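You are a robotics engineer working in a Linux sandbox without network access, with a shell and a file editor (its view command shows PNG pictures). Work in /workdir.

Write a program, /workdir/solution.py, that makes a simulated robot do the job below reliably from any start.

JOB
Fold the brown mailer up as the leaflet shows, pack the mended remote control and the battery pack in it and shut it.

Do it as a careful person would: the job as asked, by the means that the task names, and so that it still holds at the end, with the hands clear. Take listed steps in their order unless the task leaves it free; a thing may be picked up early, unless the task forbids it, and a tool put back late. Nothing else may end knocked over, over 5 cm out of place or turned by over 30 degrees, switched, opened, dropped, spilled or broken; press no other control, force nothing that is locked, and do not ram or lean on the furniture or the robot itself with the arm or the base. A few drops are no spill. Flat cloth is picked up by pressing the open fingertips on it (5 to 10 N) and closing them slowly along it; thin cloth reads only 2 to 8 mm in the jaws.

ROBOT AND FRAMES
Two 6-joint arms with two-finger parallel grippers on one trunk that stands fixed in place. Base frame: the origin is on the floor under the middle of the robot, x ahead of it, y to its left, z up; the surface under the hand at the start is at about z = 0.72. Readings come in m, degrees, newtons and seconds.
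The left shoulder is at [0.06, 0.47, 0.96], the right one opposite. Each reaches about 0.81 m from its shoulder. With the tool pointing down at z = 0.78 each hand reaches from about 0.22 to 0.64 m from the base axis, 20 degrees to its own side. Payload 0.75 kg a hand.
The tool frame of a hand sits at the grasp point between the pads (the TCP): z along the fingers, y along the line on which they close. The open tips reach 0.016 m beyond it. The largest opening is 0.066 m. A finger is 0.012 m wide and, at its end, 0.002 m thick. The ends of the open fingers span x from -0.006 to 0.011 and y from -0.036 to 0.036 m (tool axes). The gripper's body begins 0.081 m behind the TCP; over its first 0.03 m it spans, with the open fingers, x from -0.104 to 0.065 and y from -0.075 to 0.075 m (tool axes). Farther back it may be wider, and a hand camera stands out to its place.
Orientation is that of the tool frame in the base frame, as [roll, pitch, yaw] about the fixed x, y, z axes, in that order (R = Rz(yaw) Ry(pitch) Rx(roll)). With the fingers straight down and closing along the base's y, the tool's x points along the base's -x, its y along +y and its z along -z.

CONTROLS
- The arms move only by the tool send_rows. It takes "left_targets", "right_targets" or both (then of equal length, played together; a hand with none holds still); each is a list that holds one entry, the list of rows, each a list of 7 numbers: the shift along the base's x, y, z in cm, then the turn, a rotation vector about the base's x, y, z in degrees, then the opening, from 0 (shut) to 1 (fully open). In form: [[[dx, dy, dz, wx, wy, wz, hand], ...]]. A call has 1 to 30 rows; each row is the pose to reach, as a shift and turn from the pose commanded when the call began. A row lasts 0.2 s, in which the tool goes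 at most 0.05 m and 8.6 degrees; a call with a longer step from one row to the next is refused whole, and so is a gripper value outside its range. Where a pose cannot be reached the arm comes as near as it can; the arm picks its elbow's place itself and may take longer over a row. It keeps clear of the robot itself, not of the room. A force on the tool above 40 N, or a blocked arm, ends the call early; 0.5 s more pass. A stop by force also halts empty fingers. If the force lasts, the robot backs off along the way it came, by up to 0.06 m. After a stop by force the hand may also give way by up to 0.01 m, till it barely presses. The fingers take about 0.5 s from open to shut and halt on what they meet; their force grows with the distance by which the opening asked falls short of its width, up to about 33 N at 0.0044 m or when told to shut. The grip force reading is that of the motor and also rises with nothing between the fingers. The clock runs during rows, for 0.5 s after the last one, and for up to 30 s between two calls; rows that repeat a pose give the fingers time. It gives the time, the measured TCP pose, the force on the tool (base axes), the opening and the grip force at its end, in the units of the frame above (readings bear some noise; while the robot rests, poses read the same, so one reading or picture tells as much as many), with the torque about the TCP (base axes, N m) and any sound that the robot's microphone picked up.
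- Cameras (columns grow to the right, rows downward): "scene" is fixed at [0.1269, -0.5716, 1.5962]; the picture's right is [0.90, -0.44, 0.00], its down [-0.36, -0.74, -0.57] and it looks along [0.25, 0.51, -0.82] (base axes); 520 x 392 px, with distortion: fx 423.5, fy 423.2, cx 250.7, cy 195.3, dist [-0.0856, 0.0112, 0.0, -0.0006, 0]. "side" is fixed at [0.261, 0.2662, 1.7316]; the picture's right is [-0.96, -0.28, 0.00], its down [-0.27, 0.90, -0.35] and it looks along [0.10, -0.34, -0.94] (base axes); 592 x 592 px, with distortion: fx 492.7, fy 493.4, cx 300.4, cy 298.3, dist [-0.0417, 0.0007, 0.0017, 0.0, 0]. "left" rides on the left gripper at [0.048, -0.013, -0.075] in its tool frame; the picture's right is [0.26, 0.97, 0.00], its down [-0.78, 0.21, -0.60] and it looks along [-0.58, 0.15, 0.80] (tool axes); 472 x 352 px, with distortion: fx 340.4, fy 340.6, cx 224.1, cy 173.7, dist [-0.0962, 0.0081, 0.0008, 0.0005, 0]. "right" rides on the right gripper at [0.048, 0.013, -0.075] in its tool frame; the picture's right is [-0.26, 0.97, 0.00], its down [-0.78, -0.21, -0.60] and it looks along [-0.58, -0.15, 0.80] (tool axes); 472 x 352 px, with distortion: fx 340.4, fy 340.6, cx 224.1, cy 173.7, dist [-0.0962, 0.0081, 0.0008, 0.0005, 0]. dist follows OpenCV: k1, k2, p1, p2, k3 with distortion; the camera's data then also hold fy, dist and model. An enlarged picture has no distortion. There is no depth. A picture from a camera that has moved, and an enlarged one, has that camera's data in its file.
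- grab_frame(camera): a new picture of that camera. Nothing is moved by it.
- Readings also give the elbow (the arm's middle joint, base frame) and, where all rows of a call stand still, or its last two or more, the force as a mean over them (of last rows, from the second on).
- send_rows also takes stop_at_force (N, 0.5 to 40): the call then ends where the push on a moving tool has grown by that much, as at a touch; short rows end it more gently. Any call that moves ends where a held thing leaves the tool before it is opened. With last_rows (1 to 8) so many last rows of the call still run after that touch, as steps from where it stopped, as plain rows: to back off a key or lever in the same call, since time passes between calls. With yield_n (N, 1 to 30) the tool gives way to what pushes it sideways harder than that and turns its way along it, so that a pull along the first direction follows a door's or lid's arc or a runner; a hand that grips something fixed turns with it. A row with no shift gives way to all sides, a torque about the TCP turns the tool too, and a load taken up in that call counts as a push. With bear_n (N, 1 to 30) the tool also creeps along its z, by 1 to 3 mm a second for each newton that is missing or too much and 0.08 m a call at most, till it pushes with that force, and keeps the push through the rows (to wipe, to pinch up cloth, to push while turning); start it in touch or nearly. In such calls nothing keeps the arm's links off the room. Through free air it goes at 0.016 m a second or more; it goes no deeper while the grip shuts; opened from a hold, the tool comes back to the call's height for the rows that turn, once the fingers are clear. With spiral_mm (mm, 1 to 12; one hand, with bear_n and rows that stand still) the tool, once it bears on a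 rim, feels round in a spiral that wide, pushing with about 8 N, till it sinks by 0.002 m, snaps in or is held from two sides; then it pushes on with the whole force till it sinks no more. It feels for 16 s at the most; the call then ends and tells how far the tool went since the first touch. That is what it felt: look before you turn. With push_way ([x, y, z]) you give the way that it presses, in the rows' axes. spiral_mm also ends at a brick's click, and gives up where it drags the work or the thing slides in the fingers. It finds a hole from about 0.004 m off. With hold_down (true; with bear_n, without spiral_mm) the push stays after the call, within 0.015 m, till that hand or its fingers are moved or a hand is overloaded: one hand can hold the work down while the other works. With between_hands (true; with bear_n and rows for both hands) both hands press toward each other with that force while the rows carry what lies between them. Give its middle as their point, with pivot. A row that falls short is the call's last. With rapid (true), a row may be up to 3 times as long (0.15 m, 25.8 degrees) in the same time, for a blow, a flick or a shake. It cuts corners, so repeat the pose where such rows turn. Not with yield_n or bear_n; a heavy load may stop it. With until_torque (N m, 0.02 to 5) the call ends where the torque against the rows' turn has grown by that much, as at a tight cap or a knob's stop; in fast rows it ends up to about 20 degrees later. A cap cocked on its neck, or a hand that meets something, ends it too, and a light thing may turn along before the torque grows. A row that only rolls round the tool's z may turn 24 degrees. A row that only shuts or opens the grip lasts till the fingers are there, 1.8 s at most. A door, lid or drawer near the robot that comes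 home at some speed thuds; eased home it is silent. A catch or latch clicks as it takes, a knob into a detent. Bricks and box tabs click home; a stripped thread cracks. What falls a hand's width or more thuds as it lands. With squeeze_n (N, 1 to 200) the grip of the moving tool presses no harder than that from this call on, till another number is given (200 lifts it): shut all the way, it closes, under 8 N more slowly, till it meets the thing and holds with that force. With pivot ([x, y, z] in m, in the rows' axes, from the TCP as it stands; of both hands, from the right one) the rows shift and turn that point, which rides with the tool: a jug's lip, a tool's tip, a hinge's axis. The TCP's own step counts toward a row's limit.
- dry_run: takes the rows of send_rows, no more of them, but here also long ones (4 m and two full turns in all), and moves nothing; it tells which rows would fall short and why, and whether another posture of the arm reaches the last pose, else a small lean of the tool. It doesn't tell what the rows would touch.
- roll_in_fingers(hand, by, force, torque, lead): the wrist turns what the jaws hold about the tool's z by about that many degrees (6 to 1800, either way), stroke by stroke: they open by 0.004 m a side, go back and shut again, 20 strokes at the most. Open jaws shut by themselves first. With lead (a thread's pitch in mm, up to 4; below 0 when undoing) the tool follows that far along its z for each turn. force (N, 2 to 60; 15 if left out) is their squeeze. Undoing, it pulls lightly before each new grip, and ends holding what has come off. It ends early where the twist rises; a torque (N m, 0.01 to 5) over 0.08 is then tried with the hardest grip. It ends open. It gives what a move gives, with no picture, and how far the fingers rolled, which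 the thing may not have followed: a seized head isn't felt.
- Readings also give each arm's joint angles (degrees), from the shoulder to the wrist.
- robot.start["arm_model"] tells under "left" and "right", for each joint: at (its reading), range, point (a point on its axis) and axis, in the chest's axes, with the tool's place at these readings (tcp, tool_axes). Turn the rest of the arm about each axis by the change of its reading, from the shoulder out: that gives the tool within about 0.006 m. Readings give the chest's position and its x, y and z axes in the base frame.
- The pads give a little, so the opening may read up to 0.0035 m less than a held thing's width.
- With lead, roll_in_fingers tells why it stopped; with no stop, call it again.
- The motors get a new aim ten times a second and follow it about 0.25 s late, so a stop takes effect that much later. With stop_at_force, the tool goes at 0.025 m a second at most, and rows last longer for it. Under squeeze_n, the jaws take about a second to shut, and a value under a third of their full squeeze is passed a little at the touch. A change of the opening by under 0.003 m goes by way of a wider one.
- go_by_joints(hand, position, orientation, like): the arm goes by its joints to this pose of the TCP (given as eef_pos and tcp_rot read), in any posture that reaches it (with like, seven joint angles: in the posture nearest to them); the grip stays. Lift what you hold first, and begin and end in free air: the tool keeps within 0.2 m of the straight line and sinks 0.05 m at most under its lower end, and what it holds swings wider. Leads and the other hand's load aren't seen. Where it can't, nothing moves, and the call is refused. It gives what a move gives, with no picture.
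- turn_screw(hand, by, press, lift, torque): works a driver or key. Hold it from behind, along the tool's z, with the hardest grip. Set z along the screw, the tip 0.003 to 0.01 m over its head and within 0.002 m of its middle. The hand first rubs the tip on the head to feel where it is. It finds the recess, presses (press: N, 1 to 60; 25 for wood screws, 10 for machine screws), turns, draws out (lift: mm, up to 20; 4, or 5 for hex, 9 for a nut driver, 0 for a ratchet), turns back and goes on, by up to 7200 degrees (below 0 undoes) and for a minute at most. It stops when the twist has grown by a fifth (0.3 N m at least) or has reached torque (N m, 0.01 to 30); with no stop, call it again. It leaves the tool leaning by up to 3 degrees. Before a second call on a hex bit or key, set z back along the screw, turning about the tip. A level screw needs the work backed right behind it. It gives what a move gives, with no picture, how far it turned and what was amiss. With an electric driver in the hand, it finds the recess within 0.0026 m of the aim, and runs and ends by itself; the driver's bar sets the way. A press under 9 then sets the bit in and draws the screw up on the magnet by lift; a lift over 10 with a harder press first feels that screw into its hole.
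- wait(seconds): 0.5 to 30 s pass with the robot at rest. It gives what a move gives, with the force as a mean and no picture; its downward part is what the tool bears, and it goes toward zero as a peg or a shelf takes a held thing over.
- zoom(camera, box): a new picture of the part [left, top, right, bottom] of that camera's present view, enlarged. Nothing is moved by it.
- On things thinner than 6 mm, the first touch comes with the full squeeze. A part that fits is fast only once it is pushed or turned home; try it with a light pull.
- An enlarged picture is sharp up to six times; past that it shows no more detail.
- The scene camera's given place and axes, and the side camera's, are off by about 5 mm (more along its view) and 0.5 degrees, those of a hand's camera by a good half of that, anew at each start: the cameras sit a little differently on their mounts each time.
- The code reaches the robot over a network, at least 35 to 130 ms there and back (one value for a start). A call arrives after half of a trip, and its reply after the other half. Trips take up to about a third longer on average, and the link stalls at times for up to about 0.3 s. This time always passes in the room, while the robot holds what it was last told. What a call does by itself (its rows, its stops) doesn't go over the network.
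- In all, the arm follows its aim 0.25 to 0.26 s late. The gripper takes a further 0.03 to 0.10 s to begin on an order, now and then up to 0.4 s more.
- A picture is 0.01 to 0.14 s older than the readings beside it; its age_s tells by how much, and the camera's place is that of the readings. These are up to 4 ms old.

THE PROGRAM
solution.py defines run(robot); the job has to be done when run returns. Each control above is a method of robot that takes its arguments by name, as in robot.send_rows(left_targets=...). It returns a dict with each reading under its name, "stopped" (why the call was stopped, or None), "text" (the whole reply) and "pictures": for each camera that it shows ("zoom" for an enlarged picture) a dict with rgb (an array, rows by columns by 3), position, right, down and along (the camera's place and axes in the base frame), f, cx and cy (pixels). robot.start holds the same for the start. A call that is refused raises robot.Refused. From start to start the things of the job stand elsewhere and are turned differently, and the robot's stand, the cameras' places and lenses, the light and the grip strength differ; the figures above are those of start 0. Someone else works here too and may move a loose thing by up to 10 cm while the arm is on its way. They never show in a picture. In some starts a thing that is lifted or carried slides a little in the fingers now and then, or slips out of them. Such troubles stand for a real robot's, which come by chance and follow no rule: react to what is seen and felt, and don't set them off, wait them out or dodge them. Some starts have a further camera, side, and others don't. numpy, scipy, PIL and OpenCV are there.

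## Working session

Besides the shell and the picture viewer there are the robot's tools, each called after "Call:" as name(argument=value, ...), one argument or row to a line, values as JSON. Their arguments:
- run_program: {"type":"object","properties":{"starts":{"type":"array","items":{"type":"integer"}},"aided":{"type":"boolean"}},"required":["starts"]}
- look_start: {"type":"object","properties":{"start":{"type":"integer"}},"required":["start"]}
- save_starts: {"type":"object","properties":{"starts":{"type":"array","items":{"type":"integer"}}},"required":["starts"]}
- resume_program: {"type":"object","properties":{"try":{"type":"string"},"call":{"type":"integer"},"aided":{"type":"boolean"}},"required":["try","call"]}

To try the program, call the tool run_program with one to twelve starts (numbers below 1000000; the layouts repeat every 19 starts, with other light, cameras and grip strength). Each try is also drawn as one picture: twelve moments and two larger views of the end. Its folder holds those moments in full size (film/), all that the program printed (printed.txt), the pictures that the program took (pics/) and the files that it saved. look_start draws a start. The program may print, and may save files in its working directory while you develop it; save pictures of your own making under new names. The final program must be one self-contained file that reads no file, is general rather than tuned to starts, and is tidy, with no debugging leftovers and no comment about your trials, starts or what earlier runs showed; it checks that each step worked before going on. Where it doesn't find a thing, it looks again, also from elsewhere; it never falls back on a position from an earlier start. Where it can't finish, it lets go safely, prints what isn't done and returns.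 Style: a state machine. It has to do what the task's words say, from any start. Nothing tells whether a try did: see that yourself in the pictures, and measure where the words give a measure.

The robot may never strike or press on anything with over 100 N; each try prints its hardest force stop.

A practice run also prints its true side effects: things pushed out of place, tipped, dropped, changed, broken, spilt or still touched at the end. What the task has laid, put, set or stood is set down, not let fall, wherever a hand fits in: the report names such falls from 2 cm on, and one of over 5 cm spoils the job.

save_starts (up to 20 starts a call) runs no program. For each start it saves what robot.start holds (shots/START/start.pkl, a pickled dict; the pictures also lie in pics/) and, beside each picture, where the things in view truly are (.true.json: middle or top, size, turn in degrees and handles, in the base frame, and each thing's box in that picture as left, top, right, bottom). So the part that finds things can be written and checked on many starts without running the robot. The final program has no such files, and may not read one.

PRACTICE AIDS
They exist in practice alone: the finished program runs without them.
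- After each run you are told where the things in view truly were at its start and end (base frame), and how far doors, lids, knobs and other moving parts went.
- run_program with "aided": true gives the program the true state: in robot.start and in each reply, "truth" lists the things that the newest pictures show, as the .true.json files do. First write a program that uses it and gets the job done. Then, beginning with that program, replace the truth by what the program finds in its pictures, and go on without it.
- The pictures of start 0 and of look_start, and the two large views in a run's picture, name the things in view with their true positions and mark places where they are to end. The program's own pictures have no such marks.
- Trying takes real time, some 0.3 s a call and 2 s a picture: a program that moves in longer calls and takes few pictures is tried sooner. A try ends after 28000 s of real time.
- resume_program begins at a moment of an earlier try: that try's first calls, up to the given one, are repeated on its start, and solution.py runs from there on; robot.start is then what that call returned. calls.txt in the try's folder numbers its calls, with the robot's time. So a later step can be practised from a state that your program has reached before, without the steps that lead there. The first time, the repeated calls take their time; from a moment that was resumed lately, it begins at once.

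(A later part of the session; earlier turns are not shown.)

```bash
cd /workdir && cat src/a_base.py src/b_model.py src/c_move.py
```

```text
import re
from collections import Counter
from contextlib import suppress
from functools import partial

import numpy as np
import cv2
from scipy.spatial.transform import Rotation

TABLE = 0.72
HANDS = ("left", "right")
X, Y, Z = np.eye(3)


class Trouble(Exception):
    """A step did not work out."""


class GiveUp(Exception):
    """A step has failed too often."""


class Slip(Trouble):
    """What a hand carried has left it."""


# ---------------------------------------------------------------- geometry

def unit(v):
    v = np.asarray(v, float)
    return v / np.linalg.norm(v)


def spin(vector):
    """Rotation matrix of a rotation vector in radians."""
    return cv2.Rodrigues(np.asarray(vector, float))[0]


def turn(axis, degrees):
    return spin(np.asarray(axis, float) * np.radians(degrees))


def log_turn(R):
    return Rotation.from_matrix(R).as_rotvec()


def tool_axes(along, closing):
    """Tool frame with the fingers along one direction, closing along another."""
    z = unit(along)
    y = unit(closing - z * np.dot(closing, z))
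    return np.column_stack([np.cross(y, z), y, z])


def rot_z(a):
    c, s = np.cos(a), np.sin(a)
    return np.array([[c, -s, 0], [s, c, 0], [0, 0, 1.0]])


def rot_y(a):
    c, s = np.cos(a), np.sin(a)
    return np.array([[c, 0, s], [0, 1.0, 0], [-s, 0, c]])


def wrap(a):
    return (a + np.pi) % (2 * np.pi) - np.pi


def camera_pose(picture):
    u, _, v = np.linalg.svd(np.column_stack([picture["right"], picture["down"], picture["along"]]))
    return u @ v, np.array(picture["position"], float)


# ---------------------------------------------------------------- the arms

UPPER_ARM = np.array([0.05955, 0.0, 0.3])
FOREARM, HAND_LENGTH = 0.3, 0.1997
TIP = np.array([0.0025, 0.0, 0.016])        # middle of the fingertips, from the TCP
FULL_OPENING = 0.066
JOINT_LOW = np.radians([-175, -104, 2, -175, -105, -175])
JOINT_HIGH = np.radians([175, 70, 178, 175, 126, 175])
STIFFNESS = np.array([80.0, 280.0, 160.0, 25.0, 60.0, 10.0])        # N m per radian
SAG = np.radians([0, 0.125, 0.115, 0.85, 0.5, 0])                    # per N m of weight
SLACK = np.radians([0.28, 0.17, 0.42, 0.17, 0.15, 0.35])             # friction band
SLACK_PER_LOAD = np.radians([0, 0.062, 0, 0, 0, 0])
TRUNK_EDGE = np.array([0.182, 0.84])        # x and z of the trunk's edge over the table
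HAND_CORNERS = np.array([(x, side * y, z) for x, y, z in ((0, 0.036, 0), (-0.106, 0.023, -0.095), (-0.106, 0.023, -0.14),
                                                         (0, 0.075, -0.11), (0.063, 0.03, -0.1), (0, 0.035, -0.235))
                         for side in (1, -1)])


class Arm:
    """One arm: its kinematics, their calibration and its friction."""

    def __init__(self, name, reply):
        self.name = name
        self.side = 1 if name == "left" else -1
        self.signs = np.array([-1, 1, 1, -1, 1, -1]) if name == "left" else np.ones(6)
        self.shoulder = np.array([0.06, 0.47 * self.side, 0.96])
        self.offsets, self.stand, self.mount = np.zeros((3, 6))
        self.leaning = np.zeros(6)      # which way each joint last moved
        self.trim = np.zeros(6)         # correction learnt from the readings
        self.push = np.zeros(3)
        self.grip = 1.0
        self.lost = True                # the commanded pose is known only roughly
        self.read(reply)
        self.goal = self.q.copy()
        self.aim = self.chain(self.q)[:2]
        axes, place = camera_pose(reply["pictures"][name])
        self.eye = self.axes.T @ axes, self.axes.T @ (place - self.tcp) - TIP       # the camera, from the fingertips

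    def read(self, reply):
        name = self.name
        rough = np.radians(reply[name + "_joint angles"])[[0, 1, 3, 4, 5, 6]] * self.signs
        self.tcp = np.array(reply[name + "_eef_pos"], float)
        self.axes = Rotation.from_euler("xyz", reply[name + "_tcp_rot"], degrees=True).as_matrix()
        fine = self.solve(self.tcp, self.axes, rough)
        self.q = fine if fine is not None and np.abs(fine - rough).max() < 0.02 else rough
        self.opening = reply[name + "_opening"]
        self.force = np.array(reply[name + "_wrist_force"], float)

    def chain(self, q):
        """TCP, tool axes, and a point and the axis of each joint."""
        waist = rot_z(q[0])
        upper = waist @ rot_y(q[1])
        fore = upper @ rot_y(q[2])
        rolled = fore @ rot_z(q[3])
        R = rolled @ rot_y(q[4]) @ rot_z(q[5])
        elbow = self.shoulder + upper @ UPPER_ARM
        wrist = elbow + fore[:, 2] * FOREARM
        points = np.array([self.shoulder, self.shoulder, elbow, wrist, wrist, wrist])
        axes = np.array([Z, waist[:, 1], waist[:, 1], fore[:, 2], rolled[:, 1], R[:, 2]])
        return wrist + R[:, 2] * HAND_LENGTH, R, points, axes

    def solve(self, tcp, R, near=None):
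        """Joint angles for a TCP pose, or None where it is out of reach."""
        w = tcp - R[:, 2] * HAND_LENGTH - self.shoulder
        upper, kink = np.linalg.norm(UPPER_ARM), np.arctan2(UPPER_ARM[0], UPPER_ARM[2])
        c = (w @ w - upper ** 2 - FOREARM ** 2) / (2 * upper * FOREARM)
        if abs(c) > 1:
            return None
        bend = np.arccos(c)
        lift = np.arctan2(np.hypot(w[0], w[1]), w[2]) - np.arctan2(FOREARM * np.sin(bend), upper + FOREARM * c)
        waist = np.arctan2(w[1], w[0])
        M = (rot_z(waist) @ rot_y(lift + bend)).T @ R
        q = np.array([waist, lift - kink, bend + kink, np.arctan2(M[1, 2], M[0, 2]),
                      np.arccos(np.clip(M[2, 2], -1, 1)), np.arctan2(M[2, 1], -M[2, 0])])
        if near is not None:
            other = np.r_[q[:3], wrap(q[3] + np.pi), -q[4], wrap(q[5] + np.pi)]
            if np.abs(other - near).sum() < np.abs(q - near).sum():
                return other
        return q

    def pose(self, q=None):
        """True place of the fingertips and true tool axes."""
        tcp, R = self.chain((self.q if q is None else q) + self.offsets)[:2]
        tilt = spin(self.stand[3:])
        return self.shoulder + self.stand[:3] + tilt @ (tcp + R @ TIP - self.shoulder), tilt @ R

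    def joints_for(self, tip, R):
        """Readings at which the fingertips truly have this pose, or None."""
        tilt = spin(self.stand[3:]).T
        q = self.solve(self.shoulder + tilt @ (tip - R @ TIP - self.shoulder - self.stand[:3]), tilt @ R)
        return None if q is None else q - self.offsets

    def room(self, tip, R):
        """Degrees left to the nearest joint limit or to the stretched wrist, or millimetres to the trunk."""
        q = self.joints_for(tip, R)
        if q is None:
            return -90.0
        return min(np.degrees(min((q - JOINT_LOW).min(), (JOINT_HIGH - q).min(), q[4] - 0.1, q[2] - 0.35)),
                   ((tip + HAND_CORNERS @ R.T)[:, ::2] - TRUNK_EDGE).max(1).min() * 1000)

    def weight(self, q):
        """Torque of the arm's own weight on each joint."""
        _, R, points, axes = self.chain(q)
        elbow, wrist = points[2], points[3]
        torque = np.zeros(6)
        for mass, centre, n in ((0.97, 0.3 * self.shoulder + 0.7 * elbow, 2), (0.85, 0.6 * elbow + 0.4 * wrist, 3),
                                (0.45, 0.25 * elbow + 0.75 * wrist, 4), (0.72, wrist + R @ [-0.01, 0, 0.1], 6)):
            arm = centre - points[:n]
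            torque[:n] += 9.81 * mass * (arm[:, 0] * axes[:n, 1] - arm[:, 1] * axes[:n, 0])
        return torque

    def jacobian(self, q):
        tcp, R, points, axes = self.chain(q)
        return np.cross(axes, tcp + R @ TIP - points).T

    def command(self, q, push):
        """TCP pose to ask for, so that the arm comes to rest at q and pushes with this force."""
        load, effort = self.weight(q), self.jacobian(q).T @ push
        self.leaning = np.clip(self.leaning + (q - self.goal) / np.radians(0.15), -1, 1)
        self.goal, self.push = q, push
        self.slack = SLACK + SLACK_PER_LOAD * np.abs(load - effort)
        return self.chain(q - SAG * load + self.slack * self.leaning + self.trim + effort / STIFFNESS)[:2]

    def miss(self):
        """Where the fingertips are, from where they were to go."""
        return self.pose()[0] - self.pose(self.goal)[0]

    def correct(self):
        """Trim the command by what the joints fell short."""
        short = self.goal - self.q
        wrong = np.abs(short) > np.radians([0.07, 0.07, 0.08, 0.25, 0.2, 0.5])
        back = wrong & (short * self.leaning < 0)
        self.leaning = np.where(back, np.sign(short), self.leaning)
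        self.trim += np.where(wrong, short, 0) - 0.6 * back * self.slack * np.sign(short)
        self.trim = np.clip(self.trim, -0.025, 0.025)


class Way:
    """Rows for one hand, built piece by piece from where it was last sent."""

    def __init__(self, arm):
        self.arm = arm
        self.q, self.grip, self.push = arm.goal, arm.grip, arm.push
        self.tip, self.R = arm.pose(arm.goal)
        self.rows = []

    def add(self, q):
        if q is None or (q < JOINT_LOW).any() or (q > JOINT_HIGH).any() or np.abs(q - self.q).max() > 1.0:
            raise Trouble("the %s arm cannot reach there" % self.arm.name)
        (first, before), (last, after) = self.arm.chain(self.q)[:2], self.arm.chain(q)[:2]
        n = int(max(np.linalg.norm(last - first) / 0.09, np.linalg.norm(log_turn(after @ before.T)) / 0.33)) + 1
        self.rows += [(self.q + (q - self.q) * (k + 1) / n, self.grip, self.push) for k in range(n)]
        self.q = q

    def to(self, tip=None, R=None, grip=None, push=None, step=0.025, degrees=6.0):
        """Go straight to a pose of the fingertips."""
        tip = self.tip if tip is None else np.asarray(tip, float)
        R = self.R if R is None else R
        start, end = self.push, self.push if push is None else np.asarray(push, float)
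        self.grip = self.grip if grip is None else grip
        about = log_turn(R @ self.R.T)
        n = int(max(np.linalg.norm(tip - self.tip) / step, np.degrees(np.linalg.norm(about)) / degrees) + 0.999) or 1
        for s in np.arange(1, n + 1) / n:
            self.push = start + (end - start) * s
            self.add(self.arm.joints_for(self.tip + (tip - self.tip) * s, spin(about * s) @ self.R))
        self.tip, self.R = tip, R
        return self

    def by(self, shift, **more):
        return self.to(self.tip + shift, **more)

    def stay(self, rows=1):
        for _ in range(rows):
            self.add(self.q)
        return self

    def swing(self, tip, R, grip=None):
        """Go to a pose through free air, the fingertips straight, the wrist by its joints."""
        tip = np.asarray(tip, float)
        first, last = self.q, self.arm.joints_for(tip, R)
        if last is None:
            raise Trouble("the %s arm cannot reach there" % self.arm.name)
        self.grip = self.grip if grip is None else grip
        n = int(max(np.linalg.norm(tip - self.tip) / 0.06, np.abs(last - first).max() / 0.24) + 2)
        for s in np.arange(1, n + 1) / n:
            s = 0.5 * s + 0.25 * (1 - np.cos(np.pi * s))
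            q = first + (last - first) * s
            for _ in range(3):
                error = self.tip + (tip - self.tip) * s - self.arm.pose(q)[0]
                q[:3] += np.linalg.lstsq(self.arm.jacobian(q)[:, :3], error, rcond=1e-2)[0]
            self.add(q)
        self.tip, self.R = tip, R
        return self


class Body:
    """Both arms, and the calls that move them."""

    def __init__(self, robot):
        self.robot = robot
        self.arms = {name: Arm(name, robot.start) for name in HANDS}
        self.left, self.right = self.arms["left"], self.arms["right"]
        self.reply = robot.start
        self.clicks, self.carrier = 0, None

    def take(self, reply):
        self.reply = reply
        for arm in self.arms.values():
            arm.read(reply)
        self.clicks += reply["text"].lower().count("click")

    def steer(self, arm, tcp, R):
        """Command a pose outright, so that the commanded pose is known exactly afterwards."""
        like = np.insert(np.degrees(arm.goal * arm.signs), 2, 0.0)
        angles = Rotation.from_matrix(R).as_euler("xyz", degrees=True)
        for _ in range(3):
            self.take(self.robot.go_by_joints(hand=arm.name, position=tcp.tolist(), orientation=angles.tolist(),
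                                              like=like.tolist()))
            if not self.reply["stopped"]:
                arm.aim, arm.lost = (tcp, R), False
                return
            self.halted()
        raise Trouble(self.reply["stopped"])

    def halted(self):
        """After a stop the robot commands both hands to where they are."""
        for arm in self.arms.values():
            arm.aim, arm.lost = (arm.tcp, arm.axes), True

    def regain(self, arm):
        """Make sure of the commanded pose of a hand that stands in free air."""
        if arm.lost or np.linalg.norm(arm.miss()) > 0.008:
            arm.trim[:] = 0
            self.steer(arm, *arm.command(arm.goal, np.zeros(3)))

    def send(self, ways, first, **options):
        """Send up to 30 rows in one call; tell how many of them ran."""
        targets, aims, long_rows = {}, {}, False
        for way in ways:
            arm, rows = way.arm, []
            before = arm.aim
            for q, grip, push in way.rows[first:first + 30]:
                tcp, R = arm.command(q, push)
                rows.append([*((tcp - arm.aim[0]) * 100), *np.degrees(log_turn(R @ arm.aim[1].T)), grip])
                long_rows |= np.linalg.norm(tcp - before[0]) > 0.049
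                long_rows |= np.linalg.norm(log_turn(R @ before[1].T)) > 0.148
                before, arm.grip = (tcp, R), grip
            targets[arm.name + "_targets"] = [np.array(rows).tolist()]
            aims[arm] = before
        if long_rows:
            targets["rapid"] = True
        self.take(self.robot.send_rows(**targets, **options))
        for arm, aim in aims.items():
            arm.aim = aim
        stop = self.reply["stopped"] or ""
        if not stop and "out of reach" not in self.reply["text"]:
            return len(rows)
        row = re.search(r"row (\d+)", stop)
        done = int(row.group(1)) if row else len(rows)
        for way in ways:
            way.arm.goal, way.arm.grip, way.arm.push = way.rows[first + done - 1]
        self.resume(aims, stop)
        return done

    def resume(self, moving, stop):
        """Take the hands up again after a call that was cut short."""
        harmless = "left the tool" in stop or not stop
        if stop:
            self.halted()
        for arm in moving:
            self.steer(arm, *(arm.command(arm.goal, arm.push) if harmless else arm.command(arm.q, np.zeros(3))))
        if not harmless:
            raise Trouble(stop)
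        for arm in self.arms.values():
            if arm.lost:
                self.play(Way(arm).stay())
        if stop and self.carrier:
            raise Slip(stop)

    def play(self, *ways, **options):
        """Send the rows of one or two hands."""
        count, first = max(len(way.rows) for way in ways), 0
< truncated lines 355-515 >
...rames[0].transpose(0, 2, 1) + frames[1][:, None]


def figure(crease):
    """Where a crease's angle stands in the mailer's state."""
    return NAMES.index(crease) + 2


class Item(Place):
    """A block-shaped thing to pack; its x runs along its length."""

    def __init__(self, name, colour, length, width, height):
        super().__init__(420, -340, 0)      # where the search for it begins
        self.name, self.colour = name, colour
        self.postures = (length, width, height), (length, height, width)
        self.size = self.postures[0]

    def solid(self):
        length, width, height = self.size
        corners = [(x * length / 2, y * width / 2, z) for x in (-1, 1) for y in (-1, 1) for z in (1, height - 1)]
        return corners @ self.axes.T + self.origin * 1000

    def contrast(self, view, gaps):
        """How much it stands out at the visible points of its outline, between places these gaps (mm) to both sides."""
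        hull = cv2.convexHull(view.project(self.solid()).astype(np.float32))[:, 0]
        sides = np.roll(hull, -1, axis=0) - hull
        lengths = np.linalg.norm(sides, axis=1) + 1e-6
        along = (np.arange(OUTLINE_POINTS) + 0.5) / OUTLINE_POINTS * lengths.sum()
        k = np.searchsorted(np.cumsum(lengths), along)
        ways = sides[k] / lengths[k, None]
        points = hull[k] + ways * (along - np.cumsum(lengths)[k] + lengths[k])[:, None]
        scale = view.focal[0] / np.linalg.norm(self.origin * 1000 - view.place)
        out = ways[:, ::-1] * [1, -1] * np.multiply(gaps, scale)[:, None, None]
        inner, outer = (sample(view.tones[self.colour], points + side * out) for side in (-1, 1))
        free = sample(view.free, points - out) * sample(view.free, points + out) > 0.9
        return (inner - outer)[free]

    def cover(self, views):
        return sum(np.clip(self.contrast(view, (1.2, 3, 7)), -0.1, 0.4).sum() for view in views) * 10

    def showing(self, views, least=0.75):
        """The share of its outline that shows; that much of it at least must be in sight, and it must have its colour."""
        steps = np.concatenate([self.contrast(view, [3]) for view in views])
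        votes = sum(view.poll(view.votes[self.colour], [self.solid()]) for view in views)
        area = sum(view.poll(view.free, [self.solid()]) for view in views)
        self.q = len(steps) / OUTLINE_POINTS / len(views), votes / (area + 1), np.median(np.r_[steps, 0])
        if len(steps) < least * OUTLINE_POINTS * len(views) or votes < 0:
            return 0
        return np.mean(steps > 0.18)


# ---------------------------------------------------------------- strokes
# Poses are those of the right hand in the mailer's frame (mm, degrees, newtons).
# "end" is 1 for the back wall and -1 for the front wall.

def vec(*values):
    return np.array(values, float)


def sincos(degrees):
    return np.sin(np.radians(degrees)), np.cos(np.radians(degrees))


def near_turn(yaw, wanted):
    """The same turn of a thing with two like ends, counted from the end that is nearer to the wanted turn."""
    return wanted + (yaw - wanted + 90) % 180 - 90


def stance(bearing, elevation, roll):
    """Axes of the hand.

    The wrist lies at that bearing (0 to the right, 90 toward the lid) and elevation from the fingertips.
    With roll 0 the large camera is on top, with roll 90 toward the lid.
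    """
    return turn(Z, bearing) @ turn(Y, -elevation) @ turn(X, -roll) @ tool_axes(-X, -Y)


class Stroke(Way):
    """A way given in the mailer's frame for the right hand; the left hand takes its mirror image."""

    def __init__(self, arm, mailer):
        super().__init__(arm)
        self.mailer = mailer

    @property
    def frame(self):
        return self.mailer.axes @ np.diag([-self.arm.side, 1.0, 1.0])

    @property
    def point(self):
        return (self.tip - self.mailer.origin) @ self.frame * 1000

    @property
    def miss(self):
        return self.arm.miss() @ self.frame * 1000

    def world(self, point, axes):
        tip = self.tip if point is None else self.mailer.origin + self.frame @ point / 1000
        return tip, self.R if axes is None else self.frame @ axes @ np.diag([1.0, -self.arm.side, 1.0])

    def move(self, point=None, axes=None, grip=None, push=None, step=25.0, degrees=6.0):
        push = None if push is None else self.frame @ push
        return self.to(*self.world(point, axes), grip, push, step / 1000, degrees)

    def shift(self, x, y, z, **more):
        return self.move(self.point + vec(x, y, z), **more)

    def fly(self, point, axes, grip=None):
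        return self.swing(*self.world(point, axes), grip)

    def ease(self):
        """Stop pushing."""
        return self.move(push=np.zeros(3))


def in_step(*strokes):
    """Let the shorter strokes wait for the longest."""
    count = max(len(stroke.rows) for stroke in strokes)
    for stroke in strokes:
        stroke.stay(count - len(stroke.rows))


def bending(angle, rest, full):
    """The share of its full resistance that a crease puts up at this angle."""
    return np.clip((angle - rest) / max(14, full - rest), 0, 1)


def heel(axes):
    """How far the lower corner of a fingertip lies below its middle."""
    return 5 * abs(axes[2, 0]) * Z


def on_wall(end, angle, x, reach, off):
    """A point that far from the crease of the front or back wall, off its outer side."""
    s, c = sincos(angle)
    return vec(x, end * (WALL_Y + reach * c + off * s), CARD / 2 + reach * s - off * c)


def wall_normal(end, angle):
    s, c = sincos(angle)
    return vec(0, -end * s, c)


def on_side(outer, top, inner, reach, off):
    """A point on the inner side wall, off its outer side."""
    s, c = sincos(np.cumsum([outer, top, inner]))
    lengths = vec(TOP_X - SIDE_X, INNER_X - TOP_X, reach)
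    return vec(SIDE_X + lengths @ c + off * s[2], 0, CARD / 2 + lengths @ s - off * c[2])


def on_lid(back, lid, x, along, flap=0, beyond=0, off=0):
    """A point along the lid, or beyond it on the tuck flap, off the outer side."""
    s, c = sincos(np.cumsum([back, lid, flap]))
    lengths = vec(LID_Y - WALL_Y, along, beyond)
    return vec(x, WALL_Y + lengths @ c + off * s[2], CARD / 2 + lengths @ s - off * c[2])


class Pinch:
    """One finger presses the flat card down; the other takes the rim beyond a crease and lifts it."""

    def __init__(self, anchor, bearing, axes, hinge, crease, askew=False):
        self.anchor, self.across, self.axes = anchor, turn(Z, bearing) @ Y, axes
        self.hinge, self.crease, self.askew = vec(*hinge, CARD / 2), crease, askew

    def pose(self, tilt, angle, width):
        lean = turn(np.cross(Z, self.across), tilt)
        across, axes = lean @ self.across, lean @ self.axes
        rim = self.anchor - across * (width + 3) + self.askew * 5 * np.cross(self.across, Z)
        lifted = self.hinge + turn(self.crease, angle) @ (rim - self.hinge)
        T = turn(self.crease, angle / 2 if self.askew else angle)
        foot = self.anchor + heel(T @ axes)
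        T = spin(np.cross(unit(T @ (rim - self.anchor)), unit(lifted - (foot if self.askew else self.anchor)))) @ T
        T = turn(T @ Z, self.askew * np.interp(angle, [0, 6, 35, 50], [0, 2, 2, 0.6])) @ T
        closing = np.linalg.norm(rim - self.anchor) - np.linalg.norm(lifted - self.anchor)
        return foot - T @ across * (width + 2 - closing) / 2, T @ axes


SIDE_PINCH = Pinch(vec(154, -4.7, CARD), 33, stance(33, 90, 180), (TOP_X, 0), -Y, askew=True)
BACK_PINCH = Pinch(vec(100.6, 54.05, CARD), 176, stance(-4, 92, 0), (0, WALL_Y), X)
FRONT_PINCH = Pinch(vec(70, -56.5, CARD), 0, stance(0, 80, 0), (0, -WALL_Y), -X)


def lid_fork(angle):
    """Half-open jaws astride the side of the tuck flap, while the back wall stands at this angle."""
    elevation = np.interp(angle, [6, 12, 25, 40, 60, 80, 100, 120, 140, 160], [35, 26, 15, 8, 5, 0, 0, -8, -14, -23])
    axes = turn(X, angle) @ stance(np.interp(angle, [25, 60], [-8, 0]), elevation,
                                   np.interp(angle, [60, 120, 176], [-90, -75, -90]))
    width = np.interp(angle, [6, 14], [40, 28])
    across = axes[:, 1] * np.sign(axes[:, 1] @ wall_normal(1, angle))
    under = on_wall(1, angle, 62, 193, 2 + max(0, 20 * np.tan(np.radians(elevation - 5))))
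    return under + across * width / 2, axes, width / 66


def front_fork(angle):
    """Half-open jaws astride the top of the front wall, the outer finger against it."""
    width = np.interp(angle, [20, 35, 50], [66, 40, 26])
    outside = on_wall(-1, angle, 25, 61, 1.5) + vec(0, 1, -12) if angle < 90 else on_wall(-1, angle, 25, 49, 1.5)
    return outside + Y * width / 2, stance(0, 58, 0), width / 66


def ear_touch(end, angle):
    """Shut fingers against the outside of an ear."""
    (s, c), off = sincos(angle), np.interp(angle, [0, 60, 125, 160], [9, 5, 5, 7])
    knots = [0, 45, 90, 125, 160]
    if end > 0:
        axes = stance(np.interp(angle, knots, [16, 9, 0, -8, -10]), np.interp(angle, knots, [40, 44, 47, 47, 47]), -90)
    else:
        axes = stance(np.interp(angle, knots, [-8, -8, 0, 2, 10]), np.interp(angle, knots, [40, 42, 44, 44, 38]),
                      np.interp(angle, [0, 90], [-35, -90]))
    return vec(EAR_X + 43 * c + off * s, end * (WALL_Y - 43 * s + off * c), 13), axes, 0


def ear_push(end, angle, rest):
    return 2.1 * bending(angle, rest, rest if rest < 80 else 142) * vec(*sincos(angle), 0) * [-1, -end, 0]


def wing_touch(back, lid, angle):
    """Shut fingers against the outside of a lid wing; the back wall and the lid give way a little."""
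    (s, c), off = sincos(angle), np.interp(angle, [0, 60, 125, 160], [7, 5, 5, 7])
    back = np.interp(angle, [-10, 5, 70, 120], [back, 91, 91, 87])
    lid = np.interp(angle, [-10, 15, 35, 60, 100, 140], [lid, 10, 10, 7, 2, -2])
    point = on_lid(back, lid, WING_X + 39 * c + off * s, 60, off=off * c - 39 * s)
    return point, stance(np.interp(angle, [0, 60, 145], [26, 10, -8]), 15, -100), 0


def wing_push(angle, rest):
    force = np.interp(angle, [rest - 5, rest + 12, rest + 35, rest + 60], [0, 5.9, 5.9, 4.1]) if rest < 30 else \
        4.1 * bending(angle, rest, 145)
    return -force * vec(*sincos(angle), np.interp(angle, [40, 90], [0.45, 0]))


def wing_pinch(lid, angle):
    """One finger against the outside of a lid wing; the other closes on the lid once the wing is past upright."""
    (s, c), off = sincos(angle), np.interp(angle, [60, 90, 130], [4, 2, 1.5])
    finger = on_lid(88, lid, WING_X + 36 * c + off * s, 64, off=off * c - 36 * s)
    width = np.interp(angle, [88, 120], [56, 1.5 + 36 * s - off * c])
    axes = turn(X, min(lid, 9) - 2) @ stance(0, 15, 0)
    return finger - axes[:, 1] * width / 2, axes, width / 66


def wing_squeeze(angle, rest):
    s, c = sincos(angle)
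    return -4.4 * bending(angle, rest, 140) * vec(s, max(0, c), 0.2 * s)


def flap_fork(back, angle, lead, width):
    """Narrow jaws astride the side of the tuck flap, rolled ahead of it by lead."""
    return (on_lid(back, 0, 67, 114, angle, 17),
            turn(X, back + angle) @ turn(Z, 21) @ turn(X, lead) @ stance(0, 0, -90), width / 66)


def lid_span(back, lid, flap=None, width=66):
    """One finger on the outside of the lid; the other on the tuck flap or else that far ahead, above the front wall."""
    on_top = on_lid(back, lid, 15, 82, off=2)
    span = turn(X, 196) @ Y * width if flap is None else on_lid(back, lid, 15, 114, flap, 31, 2) - on_top
    axes = turn(X, np.degrees(np.arctan2(-span[2], -span[1]))) @ stance(0, np.interp(lid, [0, 40], [27, 38]), 180)
    return on_top + span / 2, axes, min(np.linalg.norm(span) / 66, 1)


# To slide the mailer by a side wall, flat or locked: the fingertips' place, the hand's axes and its push.
FLAT_SIDE = vec(128, 10, 4.5), stance(4, 60, 0), -7 * Z
LOCKED_SIDE = vec(103, 0, 30), stance(0, 42, 0), -4 * X

# Shut fingers under the inner side wall: x, z, and the push along x and z.
SIDE_RAISE = [(220, 5, -1, 0), (211, 17, -2.5, 1), (196, 31, -2.5, 1), (174, 43, -2.5, 1), (160, 63, -2.5, 1.5),
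              (143, 77, -2, 0.7), (126, 84, -1.6, 0), (97, 88, -1.6, -0.3), (78, 86.5, -1.5, -1), (64, 81, -1.2, -2),
              (56, 70, -1, -2.6)]

# Shut fingers at the root of the inner wall: the three creases, the hand's elevation, and the push along x and z.
SIDE_CREASE = [(46, 20, 30, 40, 0, 0), (70, 25, 35, 48, -2.5, 0), (90, 32, 38, 58, -4, -1), (90, 55, 42, 72, -4, -4),
               (90, 75, 45, 82, -2.5, -7), (90, 92, 45, 86, -1, -9)]

# The side wall rolled down between the jaws: its three creases, the inner finger's reach along the inner wall,
# the hand's elevation and roll, the x of the outer finger, and the push along x and z.
SIDE_ROLL = np.array([
    (48, 42, 3, 33, 72, -83, 200, -0.5, 0), (68, 48, 3, 33, 72, -90, 200, -1.2, -0.3),
    (84, 58, 4, 33, 72, -90, 200, -1.6, -1), (88, 70, 5, 33, 72, -90, 200, -1.6, -2),
    (89, 81, 8, 33, 72, -90, 200, -1.2, -3), (90, 90, 11, 35, 72, -90, 115, -1, -3),
    (90, 97, 20, 42, 78, -90, 104, -2, -4), (90, 98, 38, 48, 87, -90, 101, -2, -4),
    (90, 98, 58, 50, 95, -90, 100.2, -2, -3), (90, 88, 83, 50, 92.5, -90, 100, -2, -1),
    (90, 78, 102, 50, 89, -90, 99.7, -2, -1)])
# The same for a wall that has been rolled in and has sprung out again: the outer finger sets it upright first.
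SIDE_REROLL = np.array([
    (52, 55, 42, 28, 66, -61, 200, 0, 0), (52, 55, 61, 48, 60, -61, 133, 0, -1),
    (70, 55, 46, 47, 60, -61, 116, -3, 0), (90, 55, 30, 43, 62, -63, 101, -3.5, 0),
    (90, 60, 50, 45, 75, -76, 101, -3, -2.5), (90, 72, 64, 48, 85, -85, 100.5, -2, -3.5),
    (90, 86, 70, 50, 94, -90, 100.2, -2, -3), *SIDE_ROLL[9:]])
# To work the tabs home, the jaws rock inward on the wall and slide down it by turns: squeeze, lean and push.
SIDE_ROCKING = [(7, 0, 9), (16, 7, 15), (7, 0, 12), (20, 8, 18), (8, 0, 14)]


def side_roll(table, share):
    """Pose, grip and push at that share of the way through one of these tables."""
    *creases, reach, elevation, roll, outer_x, push_x, push_z = (
        np.interp(share, np.linspace(0, 1, len(table)), column) for column in table.T)
    finger = on_side(*creases, reach, np.interp(sum(creases), [100, 180, 270], [3.5, 2.5, 1.5])) - 6 * Y
    (s, c), slant = sincos(elevation), -sincos(roll)[0]
    width, lean = min(66 * slant, (outer_x - finger[0]) / s), np.interp(finger[0], [90, 130], [8, 4])
    axes = turn(X, lean) @ stance(lean - 8, elevation, roll)
    return finger + vec(s, 0, -c) * width / 2, axes, width / slant / 66, vec(push_x, 0, push_z)


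class Grasp:
    """The hand takes an item with these axes, across that side of it, counting the item's turn from near yaw."""

    def __init__(self, yaw, axes, across):
        self.yaw, self.axes, self.across = yaw, axes, across
        self.point, self.lookout = 4 * Z + heel(axes), 16 * Z + axes @ vec(90, 0, -145)


BY_THE_SIDES = Grasp(0, stance(0, 76, 180), 1)
BY_THE_ENDS = Grasp(90, turn(X, 25) @ stance(0, 90, -90), 0)
```

```bash
cd /workdir && sed -n 350,380p src/a_base.py; sed -n 1,140p src/b_model.py
```

```text
            raise Slip(stop)

    def play(self, *ways, **options):
        """Send the rows of one or two hands."""
        count, first = max(len(way.rows) for way in ways), 0
        for way in ways:
            way.stay(count - len(way.rows))
        while first < count:
            first += self.send(ways, first, **options)

    def settle(self, *arms, within=0.001, tries=3):
        """Bring hands that stand in free air closely to where they were sent."""
        for _ in range(tries):
            off = [arm for arm in arms if np.linalg.norm(arm.miss()) > within]
            if not off:
                return
            for arm in off:
                arm.correct()
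            self.play(*[Way(arm).stay() for arm in off])

    def go(self, *ways, within=0.001):
        """Play rows that end in free air, and settle there."""
        for way in ways:
            way.arm.trim *= 0.5
        self.play(*ways)
        self.settle(*[way.arm for way in ways], within=within)

    def wait(self, seconds):
        self.take(self.robot.wait(seconds=seconds))


# ---------------------------------------------------------------- the mailer
# Millimetres in the mailer's frame: x to its right, y toward the lid, z up from the table.

CARD = 3.0
WALL_Y, EAR_X, SIDE_X, TOP_X, INNER_X, RIM_X = 59.0, 95.0, 98.2, 159.4, 166.1, 224.5
LID_Y, WING_X, FLAP_Y = 120.0, 87.0, 234.0
SIDE_CREASES = ("outer", "top", "inner")
OUTLINE_POINTS = 80


def mirrored(half):
    return half + [(-x, y) for x, y in half[::-1]]


def mailer_panels():
    """Each panel's parent, a point of its crease, its outward direction and its outline when flat."""
    panels = {
        "base": (None, None, None, mirrored([(SIDE_X, -WALL_Y), (SIDE_X, WALL_Y)])),
        "front": ("base", (0, -WALL_Y), -Y, mirrored(
            [(0.1, -109.5), (5.5, -111), (9.2, -114.5), (10.6, -120), (EAR_X, -120), (EAR_X, -WALL_Y)])),
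        "back": ("base", (0, WALL_Y), Y, mirrored([(EAR_X, WALL_Y), (EAR_X, LID_Y)])),
        "lid": ("back", (0, LID_Y), Y, mirrored([(87.5, LID_Y), (87.5, FLAP_Y)])),
        "flap": ("lid", (0, FLAP_Y), Y, mirrored(
            [(82.3, FLAP_Y), (82.3, 267), (80.5, 275), (76, 282), (69, 287), (61, 288.7)]))}
    ear = [(EAR_X, 61.8), (146, 61.8), (149.3, 65.5), (149.3, 102.3), (125, 115.7), (EAR_X, 118.3)]
    wing = [(87.5, 122.5), (95.5, 124), (104, 128), (113, 135), (121.5, 144.5), (130, 156.5), (138.8, 171),
            (138.8, 209.5), (87.5, 227.5)]
    inner = [(INNER_X, -56.3), (RIM_X, -53.3), (RIM_X, -42.5), (227.5, -40), (227.5, -22), (RIM_X, -19.5)]
    inner += [(x, -y) for x, y in inner[::-1]]
    outer = [(SIDE_X, -60.5), (TOP_X, -60.5), (TOP_X, 60.5), (SIDE_X, 60.5)]
    top = [(TOP_X, -56.5), (INNER_X, -56.5), (INNER_X, 56.5), (TOP_X, 56.5)]
    for s in (1, -1):
        for name, parent, x, outline in (
                ("front ear", "front", EAR_X, [(x, -y) for x, y in ear[::-1]]), ("back ear", "back", EAR_X, ear),
                ("wing", "lid", WING_X, wing), ("outer", "base", SIDE_X, outer),
                ("top", ("outer", s), TOP_X, top), ("inner", ("top", s), INNER_X, inner)):
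            panels[name, s] = (parent, (s * x, 0), s * X, [(s * u, v) for u, v in outline[::s]])
    return panels


PANELS = mailer_panels()
NAMES = list(PANELS)
PARENT = [NAMES.index(PANELS[name][0]) if PANELS[name][0] else None for name in NAMES]
HINGE = np.array([[*(PANELS[name][1] or (0, 0)), CARD / 2] for name in NAMES], float)
CREASE = np.array([Z if name == "base" else np.cross(PANELS[name][2], Z) for name in NAMES])
OUTLINES = [np.array(PANELS[name][3], float) for name in NAMES]
CORNERS = np.array([[[x, y, z] for x, y in np.resize(outline, (12, 2)) for z in (0, CARD)] for outline in OUTLINES])


def carried_by():
    """Which panels (rows) move with which crease (columns); the base's turn counts as the first crease."""
    table = np.eye(len(NAMES), dtype=bool)
    for k in range(1, len(NAMES)):
        table[k] |= table[PARENT[k]]
    return table


def blank_map():
    """The flat blank as a picture of panel numbers, two pixels to the millimetre."""
    picture = np.full((1200, 1200), 255, np.uint8)
    for k, outline in enumerate(OUTLINES):
        cv2.fillPoly(picture, [np.round(outline * 2 + 600).astype(np.int32)], k)
    return picture


def rim_samples(spacing=4.5):
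    """Points along the panels' outlines, their outward normals, their panels, and whether the card is cut there."""
    points, normals, owners = [], [], []
    for k, outline in enumerate(OUTLINES):
        sense = np.sign(cv2.contourArea(outline.astype(np.float32), True))
        for a, b in zip(outline, np.roll(outline, -1, axis=0)):
            count = int(np.linalg.norm(b - a) / spacing)
            points += [[*(a + (b - a) * (i + 0.5) / count), CARD / 2] for i in range(count)]
            normals += [sense * unit([b[1] - a[1], a[0] - b[0], 0]) for _ in range(count)]
            owners += [k] * count
    points, normals, owners = np.array(points), np.array(normals), np.array(owners)
    beyond = np.round((points + 1.5 * normals) * 2 + 600).astype(int)
    joined = [other != 255 and (PARENT[other] == k or PARENT[k] == other)
              for k, other in zip(owners, BLANK[beyond[:, 1], beyond[:, 0]])]
    return points, normals, owners, ~np.array(joined)


CARRIED, BLANK = carried_by(), blank_map()
RIM, RIM_NORMAL, RIM_PANEL, RIM_CUT = rim_samples()


class Place:
    """A place and a turn on the table."""

    def __init__(self, x, y, yaw):
        self.state = np.array([x, y, yaw], float)       # mm and degrees

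    @property
    def origin(self):
        return np.array([self.state[0] / 1000, self.state[1] / 1000, TABLE])

    @property
    def axes(self):
        return turn(Z, self.state[2])

    def within(self, point):
        return (np.asarray(point, float) - self.origin) @ self.axes * 1000


class Mailer(Place):
    """Where the mailer lies; its state goes on with the angles of the creases."""

    def __init__(self, x, y, yaw):
        super().__init__(x, y, yaw)
        self.state = np.r_[self.state, np.zeros(len(NAMES) - 1)]

    def __getitem__(self, crease):
        return self.state[figure(crease)]

    def __setitem__(self, crease, degrees):
        self.state[figure(crease)] = degrees

    def frames(self):
        """For each panel, the turn and the shift (mm) that take it from the flat blank to where it is."""
        turns = Rotation.from_rotvec(CREASE * self.state[2:, None], degrees=True).as_matrix()
        shifts = HINGE - np.einsum("kij,kj->ki", turns, HINGE)
        shifts[0] = self.origin * 1000
        for k, parent in enumerate(PARENT[1:], 1):
            turns[k], shifts[k] = turns[parent] @ turns[k], shifts[parent] + turns[parent] @ shifts[k]
        return turns, shifts

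    def cover(self, views):
        """Card pixels less table pixels under the model."""
        solids = solids_of(self.frames())
        return sum(view.poll(view.votes["card"], solids) for view in views)


def solids_of(frames):
    """The corners of each panel."""
    return CORNERS @ frames[0].transpose(0, 2, 1) + frames[1][:, None]


def figure(crease):
```

```bash
cd /workdir && cat src/e_hands.py | head -300
```

```text
# ---------------------------------------------------------------- what the hands do

FORCE_LIMIT = 37
LOOKOUTS = {"left": (vec(240, -20, 290), stance(0, 88, 0)), "right": (vec(230, -80, 290), stance(-18, 86, 0))}
LOW_LOOKOUTS = {"left": (vec(240, 0, 110), stance(0, 66, 0)), "right": (vec(220, -60, 110), stance(-20, 66, 0))}
SURVEY = [((210, -90, 140), (50, 100, 90)), ((250, 90, 150), (-10, 20, -135)), ((140, -110, 220), (50, 20, 135)),
          ((230, -100, 220), (-20, 30, 90)), ((210, 20, 130), (30, 30, 45)), ((160, 80, 120), (-10, 110, -90)),
          ((130, -100, 220), (-40, 60, -90))]
VANTAGES = [(460, -340, 180), (430, -470, 160), (450, -210, 180), (560, -420, 165), (590, -260, 190), (470, -50, 185),
            (590, 260, 170), (460, 400, 180), (450, 210, 180)]


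class Hands:
    """The moves that fold the mailer. Each leaves the hands free and notes the angles that it should have made."""

    def __init__(self, robot):
        self.robot, self.body = robot, Body(robot)
        self.left, self.right = self.arms = self.body.left, self.body.right
        self.play, self.go = self.body.play, self.body.go
        self.bench = Place(350, 0, -90)     # the middle of the room that both hands work in
        self.mailer = Mailer(*self.bench.state)
        self.last_seen, self.views = self.mailer.state.copy(), []

    def way(self, arm):
        return Stroke(arm, self.mailer)

    def other(self, arm):
        return self.left if arm is self.right else self.right

    def hand_for(self, y):
        return self.left if y > self.bench.state[1] + 20 else self.right

    def room(self, arm, point, axes):
        return arm.room(*self.way(arm).world(point, axes))

    def picture(self, arm=None):
        """A new picture from a hand's camera, or from the scene camera."""
        camera = arm.name if arm else "scene"
        return View(self.robot.grab_frame(camera=camera)["pictures"][camera], arm)

    def stand_back(self, *arms, lookouts=LOOKOUTS):
        self.play(*[Stroke(arm, self.bench).fly(*lookouts[arm.name], 1).stay(2) for arm in arms])
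        for arm in arms:
            self.body.regain(arm)

    def look(self, *creases, arm=None, lookouts=LOOKOUTS):
        """See where the mailer is and how it is folded; the named creases may have changed much."""
        arms = [arm] if arm else self.arms
        self.stand_back(*arms, lookouts=lookouts)
        views = [self.picture(arm) for arm in arms]
        expected = self.mailer.state.copy()
        if not measure(self.mailer, views, creases, self.last_seen):
            views.append(self.picture())
            self.mailer.state = expected.copy()
            search(self.mailer, views, grid(range(250, 501, 40), range(-200, 201, 40)), range(-170, 0, 20))
            if not measure(self.mailer, views, NAMES[1:], self.last_seen):
                self.mailer.state = expected
                raise Trouble("the mailer is not seen clearly")
        self.last_seen, self.views = self.mailer.state.copy(), views[:2]

    def survey(self):
        """Find the flat blank, and calibrate both arms by pictures of it from many sides."""
        self.mailer.state[3:] = 0
        for arm in self.arms:
            arm.offsets, arm.stand, arm.mount = np.zeros((3, 6))
        self.stand_back(*self.arms)
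        scene = self.picture()
        search(self.mailer, [scene], grid(range(240, 441, 50), range(-150, 301, 50)), range(-180, 180, 20))
        self.bench.state[1] = np.clip(self.mailer.state[1] - 130, self.bench.state[1], 50)
        views = [self.picture(arm) for arm in self.arms]
        for point, angles in SURVEY:
            self.play(*[Stroke(arm, self.bench).fly(vec(*point), stance(*angles)).stay(2) for arm in self.arms])
            views += [self.picture(arm) for arm in self.arms]
        spread = np.r_[15, 15, 2, [0.01] * (len(NAMES) - 1)]
        fit(self.mailer, views, spread, (0.3, 0.001), (45, 35, 25, 15, 8, 4, 2, 2), self.arms)
        return views

    def press(self, arm, point, force):
        """Set the fingertips down and press, less hard where the reading nears the robot's limit."""
        self.play(self.way(arm).move(point, step=4).move(push=-0.5 * force * Z))
        spare = 0.7 * (FORCE_LIMIT - np.linalg.norm(arm.force))
        self.play(self.way(arm).move(push=-min(force, 0.5 * force + spare) * Z))

    def hold(self, arm, point, axes, press, grip=0, meanwhile=()):
        """Hold the mailer down with the fingertips."""
        point = point + heel(axes) + CARD * Z
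        self.go(self.way(arm).fly(point + 80 * Z, axes, grip).move(point + 8 * Z), *meanwhile, within=0.003)
        self.press(arm, point, press)

    def hold_side(self, arm, meanwhile=()):
        self.hold(arm, vec(154, 0, 0), stance(0, 46, 0), 18, 1, meanwhile)

    def hold_top(self, arm, meanwhile=()):
        """Press on the top of a locked side wall, clear of the lid."""
        point = vec(93, -22, 69.3)
        self.go(self.way(arm).fly(point + vec(45, 0, 45), stance(0, 30, 0), 0.7).move(point + 8 * Z), *meanwhile)
        self.play(self.way(arm).move(point, step=4).move(push=-14 * Z))

    def lifting(self, arm):
        return self.way(arm).ease().shift(0, 0, 6).shift(20, 0, 80)

    def leaving(self, arm):
        return self.way(arm).ease().shift(2, 0, 6).shift(70, 0, 60)

    def clamp(self, arm, x, press):
        """Hold the tray by its front wall. The hand comes from the front, and so stays under a folded tuck flap."""
        point = on_wall(-1, self.mailer["front"] + 2, x, 46, 0)
        self.go(self.way(arm).fly(point + vec(45, -30, 70), stance(0, 58, 0), 0.45).move(point + vec(20, -22, 34))
                .move(point + vec(13, 0, 27)).stay().move(point))
        self.play(self.way(arm).move(grip=0).stay(2).move(push=-press * Z), squeeze_n=200)

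    def unclamp(self, arm):
        self.play(self.way(arm).ease().shift(0, 0, 1, grip=0.5).stay(2).shift(12, 0, 27).shift(8, -22, 8)
                  .shift(15, -8, 30).shift(60, 0, 15))

    def slide(self, goal, side):
        """Drag the mailer to a place and turn, with a fingertip on each side wall."""
        way, (point, axes, press), flat = goal - self.mailer.state[:3], side, side is FLAT_SIDE
        sledge, out = Place(*self.mailer.state[:3] + Z * way[2] / 2 * flat), -unit(press)
        self.go(*[Stroke(arm, sledge).fly(point + 25 * out + 30 * Z, axes, 0).move(point + 8 * out) for arm in self.arms],
                within=0.002)
        strokes = [Stroke(arm, sledge).move(point, step=4).move(push=press).stay(2) for arm in self.arms]
        count = int(max(np.linalg.norm(way[:2]) / 10, abs(way[2]) / 3)) + 1
        for _ in range(count):
            sledge.state += way / count
            for stroke in strokes:
                stroke.move(point, axes, push=press + (2.8 if flat else 0.4) * unit(point - stroke.point))
            in_step(*strokes)
        self.play(*[stroke.stay(2).ease().shift(*6 * out).shift(40, 0, 60) for stroke in strokes])
        self.mailer.state[:3] = goal

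    def drag(self, goal):
        """Bring the flat blank in from afar under the open fingers of one hand; most of its turn comes last."""
        arm, axes = self.hand_for(self.mailer.state[1]), stance(0, 88, 90)
        self.hold(arm, vec(0, 40, 0), axes, 12, 1)
        stroke, start = self.way(arm), self.mailer.state[:3].copy()
        point = stroke.point
        for share in np.linspace(0, 1, 45)[1:]:
            self.mailer.state[:3] = start + (goal - start) * np.clip(2 * share - vec(0, 0, 1), 0, 1)
            stroke.move(point, axes)
        self.play(stroke.stay(3).ease().shift(0, 0, 15).shift(20, 0, 80))

    def tow(self, goal):
        """Draw the tray to a place and turn by its front wall."""
        axes = stance(0, 58, 0)
        arm = max(self.arms, key=lambda arm: self.room(arm, on_wall(-1, 88, 20, 46, 0), axes))
        self.clamp(arm, 20, 1)
        stroke, way = self.way(arm), goal - self.mailer.state[:3]
        point, count = stroke.point, int(max(np.linalg.norm(way[:2]) / 10, abs(way[2]) / 3)) + 1
        for _ in range(count):
            self.mailer.state[:3] += way / count
            stroke.move(point, axes)
        self.play(stroke.stay(2))
        self.body.settle(arm, within=0.002)
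        self.unclamp(arm)

    def nip(self, arm, pinch, tilt, press=24, meanwhile=()):
        """Set a pinch on the card and close it; tell the width that it holds."""
        point, axes = pinch.pose(tilt, 0, 66)
        self.go(self.way(arm).fly(point + 40 * Z, axes, 1).move(point + 7 * Z), *meanwhile, within=0.0007)
        self.play(self.way(arm).move(point, step=4).move(push=-press * Z))
        self.play(self.way(arm).move(*pinch.pose(tilt, 0, 62), 60 / 66).stay()
                  .move(*pinch.pose(tilt, 0, 60), 45 / 66).stay(2), squeeze_n=14)
        return arm.opening * 1000

    def unnip(self, arm, pinch, tilt, angle, width):
        point, axes = pinch.pose(tilt, angle, width)
        across = axes[:, 1] * np.sign(axes[:, 1] @ pinch.across)
        stroke = self.way(arm).move(point - across * (33 - arm.opening * 500), axes, 1, -4 * Z).stay().ease()
        stroke.shift(*(10 * Z - 3 * pinch.across)).shift(*(50 * Z - 10 * pinch.across - 10 * X * pinch.askew))
        self.play(stroke, squeeze_n=200)

    def pinch_up(self, arm, pinch, tilt, top, squeezes):
        """Break a crease of the flat card, so that a finger fits under the panel beyond it."""
        width = self.nip(arm, pinch, tilt)
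        if width < 54:
            return self.unnip(arm, pinch, tilt, 0, width)
        for angles, squeeze in zip(((1.5, 3.5, 6, 9, 14, 20, 26), np.linspace(32, top, 4)), squeezes):
            stroke = self.way(arm)
            for angle in angles:
                stroke.move(*pinch.pose(tilt, angle, width), degrees=8)
            self.play(stroke, squeeze_n=squeeze)
        self.unnip(arm, pinch, tilt, top, width)

    def raise_back(self, tilt):
        """The left hand lifts the back a little; the right slips astride the flap and swings lid and back wall up."""
        left, right = self.arms
        point, axes, grip = lid_fork(5.5)
        ready = self.way(right).fly(point + vec(45, 0, 50), axes, grip).move(point + 34 * X)
        width = self.nip(left, BACK_PINCH, tilt, 22, [ready])
        lift = self.way(left)
        for angle in (2, 5, 8, 11):
            lift.move(*BACK_PINCH.pose(tilt, angle, width))
        under = self.way(right).stay(5).move(point, step=17)
        self.play(lift, under.move(*lid_fork(9), degrees=10).move(*lid_fork(13), degrees=10), squeeze_n=13)
        self.unnip(left, BACK_PINCH, tilt, 11, width)
        self.hold(left, vec(-25, max(-14, 300 - self.mailer.state[0]), -3), stance(10, 48, -90), 17)
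        stroke = self.way(right)
        for angle in range(16, 101, 6):
            stroke.move(*lid_fork(angle), 1.5 * bending(angle, -10, 95) * wall_normal(1, angle), degrees=12)
        for angle in (90, 80, 70, 61, 52, 44):
            stroke.move(*lid_fork(angle), 1.2 * bending(angle, 44, 100) * wall_normal(1, angle), degrees=15)
        self.play(stroke.shift(50, 0, 0, grip=0.6).shift(40, -10, 10))
        self.play(self.lifting(left).shift(130, 0, 20))
        self.mailer["back"], self.mailer["lid"] = 37, 3

    def fold_front(self):
        """Fold the front wall far over and keep it there a while, so that it springs back to upright."""
        left, right = self.arms
        start = max(10, self.mailer["front"])

        def bend(stroke, angles, rest, full):
            for angle in angles:
                s, c = sincos(angle)
                stroke.move(*front_fork(angle), 5.5 * bending(angle, rest, full) * wall_normal(-1, angle)
                            + 3 * max(0, c) * vec(0, c, -s))
            return stroke

        point, axes, grip = front_fork(start)
        point = np.maximum(point - 6 * Y, vec(-np.inf, -np.inf, 8))
        holder = stance(15, 58, 30)
        self.hold(left, vec(22, 0 if start < 40 else 28, 0), holder, 16, 0,
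                  [self.way(right).fly(point + vec(60, 0, 60), axes, grip)])
        self.go(self.way(right).move(point), within=0.0015)
        stroke = self.way(right).move(*front_fork(start), 3 * Y)
        if start < 40:
            bend(stroke, np.linspace(start + 5, 100, 12), start, 45)
            self.play(bend(stroke, (85, 70, 55), 48, 100).move(front_fork(48)[0] - 4 * Y, push=0 * Z))
            aside = vec(18, 28, 5.5)
            self.play(self.way(left).ease().shift(0, 0, 8).move(aside + 8 * Z).stay()
                      .move(aside, step=4).move(push=-15 * Z))
            stroke, start = self.way(right), 48
        self.play(bend(stroke, np.linspace(start, 150, 13), start, 100).move(push=vec(0, 2.9, -9.6)).stay(2))
        self.body.wait(9)
        stroke = bend(self.way(right), np.linspace(144, 90, 6), 88, 150)
        self.play(stroke.shift(0, -10, 0, push=0 * Z).shift(20, 0, 50).shift(80, 0, 30))
        self.play(self.lifting(left).move(vec(156, 0, 120)))
        self.mailer["front"] = 86

    def fold_back(self):
        """Swing the lid far over and keep it there a while, so that the back wall springs back to upright."""
        left, right = self.arms
        start = self.mailer["back"] + 0.6 * self.mailer["lid"]
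        point, axes, _ = lid_fork(start)
        point = point - 4 * wall_normal(1, start)
        self.hold_side(left, [self.way(right).fly(vec(220, 100, 190), axes, 0.6)])
        self.go(self.way(right).move(point + 45 * X), within=0.0015)
        swing = self.way(right).move(point, step=15)
        for angle in np.linspace(start + 8, 155, 15):
            swing.move(*lid_fork(angle), 1.7 * bending(angle, start, 110) * wall_normal(1, angle), degrees=15)
        self.play(swing)
        self.body.wait(14)
        swing = self.way(right)
        for angle in np.linspace(146, 90, 8):
            swing.move(*lid_fork(angle), 1.3 * bending(angle, 88, 150) * wall_normal(1, angle), degrees=15)
        self.play(swing.shift(50, 0, 0, grip=0.8).shift(70, 0, 0))
        self.play(self.lifting(left))
        self.mailer["back"], self.mailer["lid"] = 86, 6

    def overbend(self, arm, touch, push, start, top, seconds=7):
        """Push a flap far round, keep it there, and let it come back to a right angle."""
        stroke = self.way(arm)
        for angle in np.linspace(start, top, int((top - start) / 8) + 2):
            stroke.move(*touch(angle), push(angle, start), degrees=15)
        self.play(stroke)
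        self.body.wait(seconds)
        stroke = self.way(arm)
        for angle in np.linspace(top - 12, 76, 6):
            stroke.move(*touch(angle), push(angle, 86), degrees=15)
        self.play(stroke.shift(35, 0, 15))

    def fold_ear(self, arm, end):
        ear = ("back ear" if end > 0 else "front ear", -arm.side)
        start = np.clip(self.mailer[ear] - 6, -20, 68)
        point, axes, _ = ear_touch(end, start - 10)
        self.go(self.way(arm).fly(point + vec(50, 5 * end, 45), axes, 0).move(point + vec(25, 0, 4)).move(point),
                within=0.002)
        self.overbend(arm, partial(ear_touch, end), partial(ear_push, end), start, 147 + 2 * end)
        self.mailer[ear] = 88

    def right_front(self, arm):
        """Push the front wall just past upright, so that it rests nearer to it."""
        def astride(angle, width):
            s, c = sincos(angle)
            return on_wall(-1, angle, 25, 49, 1.5) + Y * (width / 2 - max(0, 12 * c / s)), stance(0, 58, 0), width / 66

        start = min(self.mailer["front"], 84)
        point, axes, grip = astride(start - 8, 44)
        self.go(self.way(arm).fly(point + vec(30, 0, 70), axes, grip).move(point), within=0.002)
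        stroke = self.way(arm)
        for angle in np.linspace(start, 95, 6):
            stroke.move(*astride(angle, 30), 2 * Y)
        self.play(stroke.stay(12).move(*astride(75, 36), 0 * Z).shift(25, 0, 60).move(vec(170, -10, 110)))
        self.mailer["front"] = 85

    def right_back(self, arm):
        """Push the back wall just past upright."""
        start = min(self.mailer["back"], 84)
```

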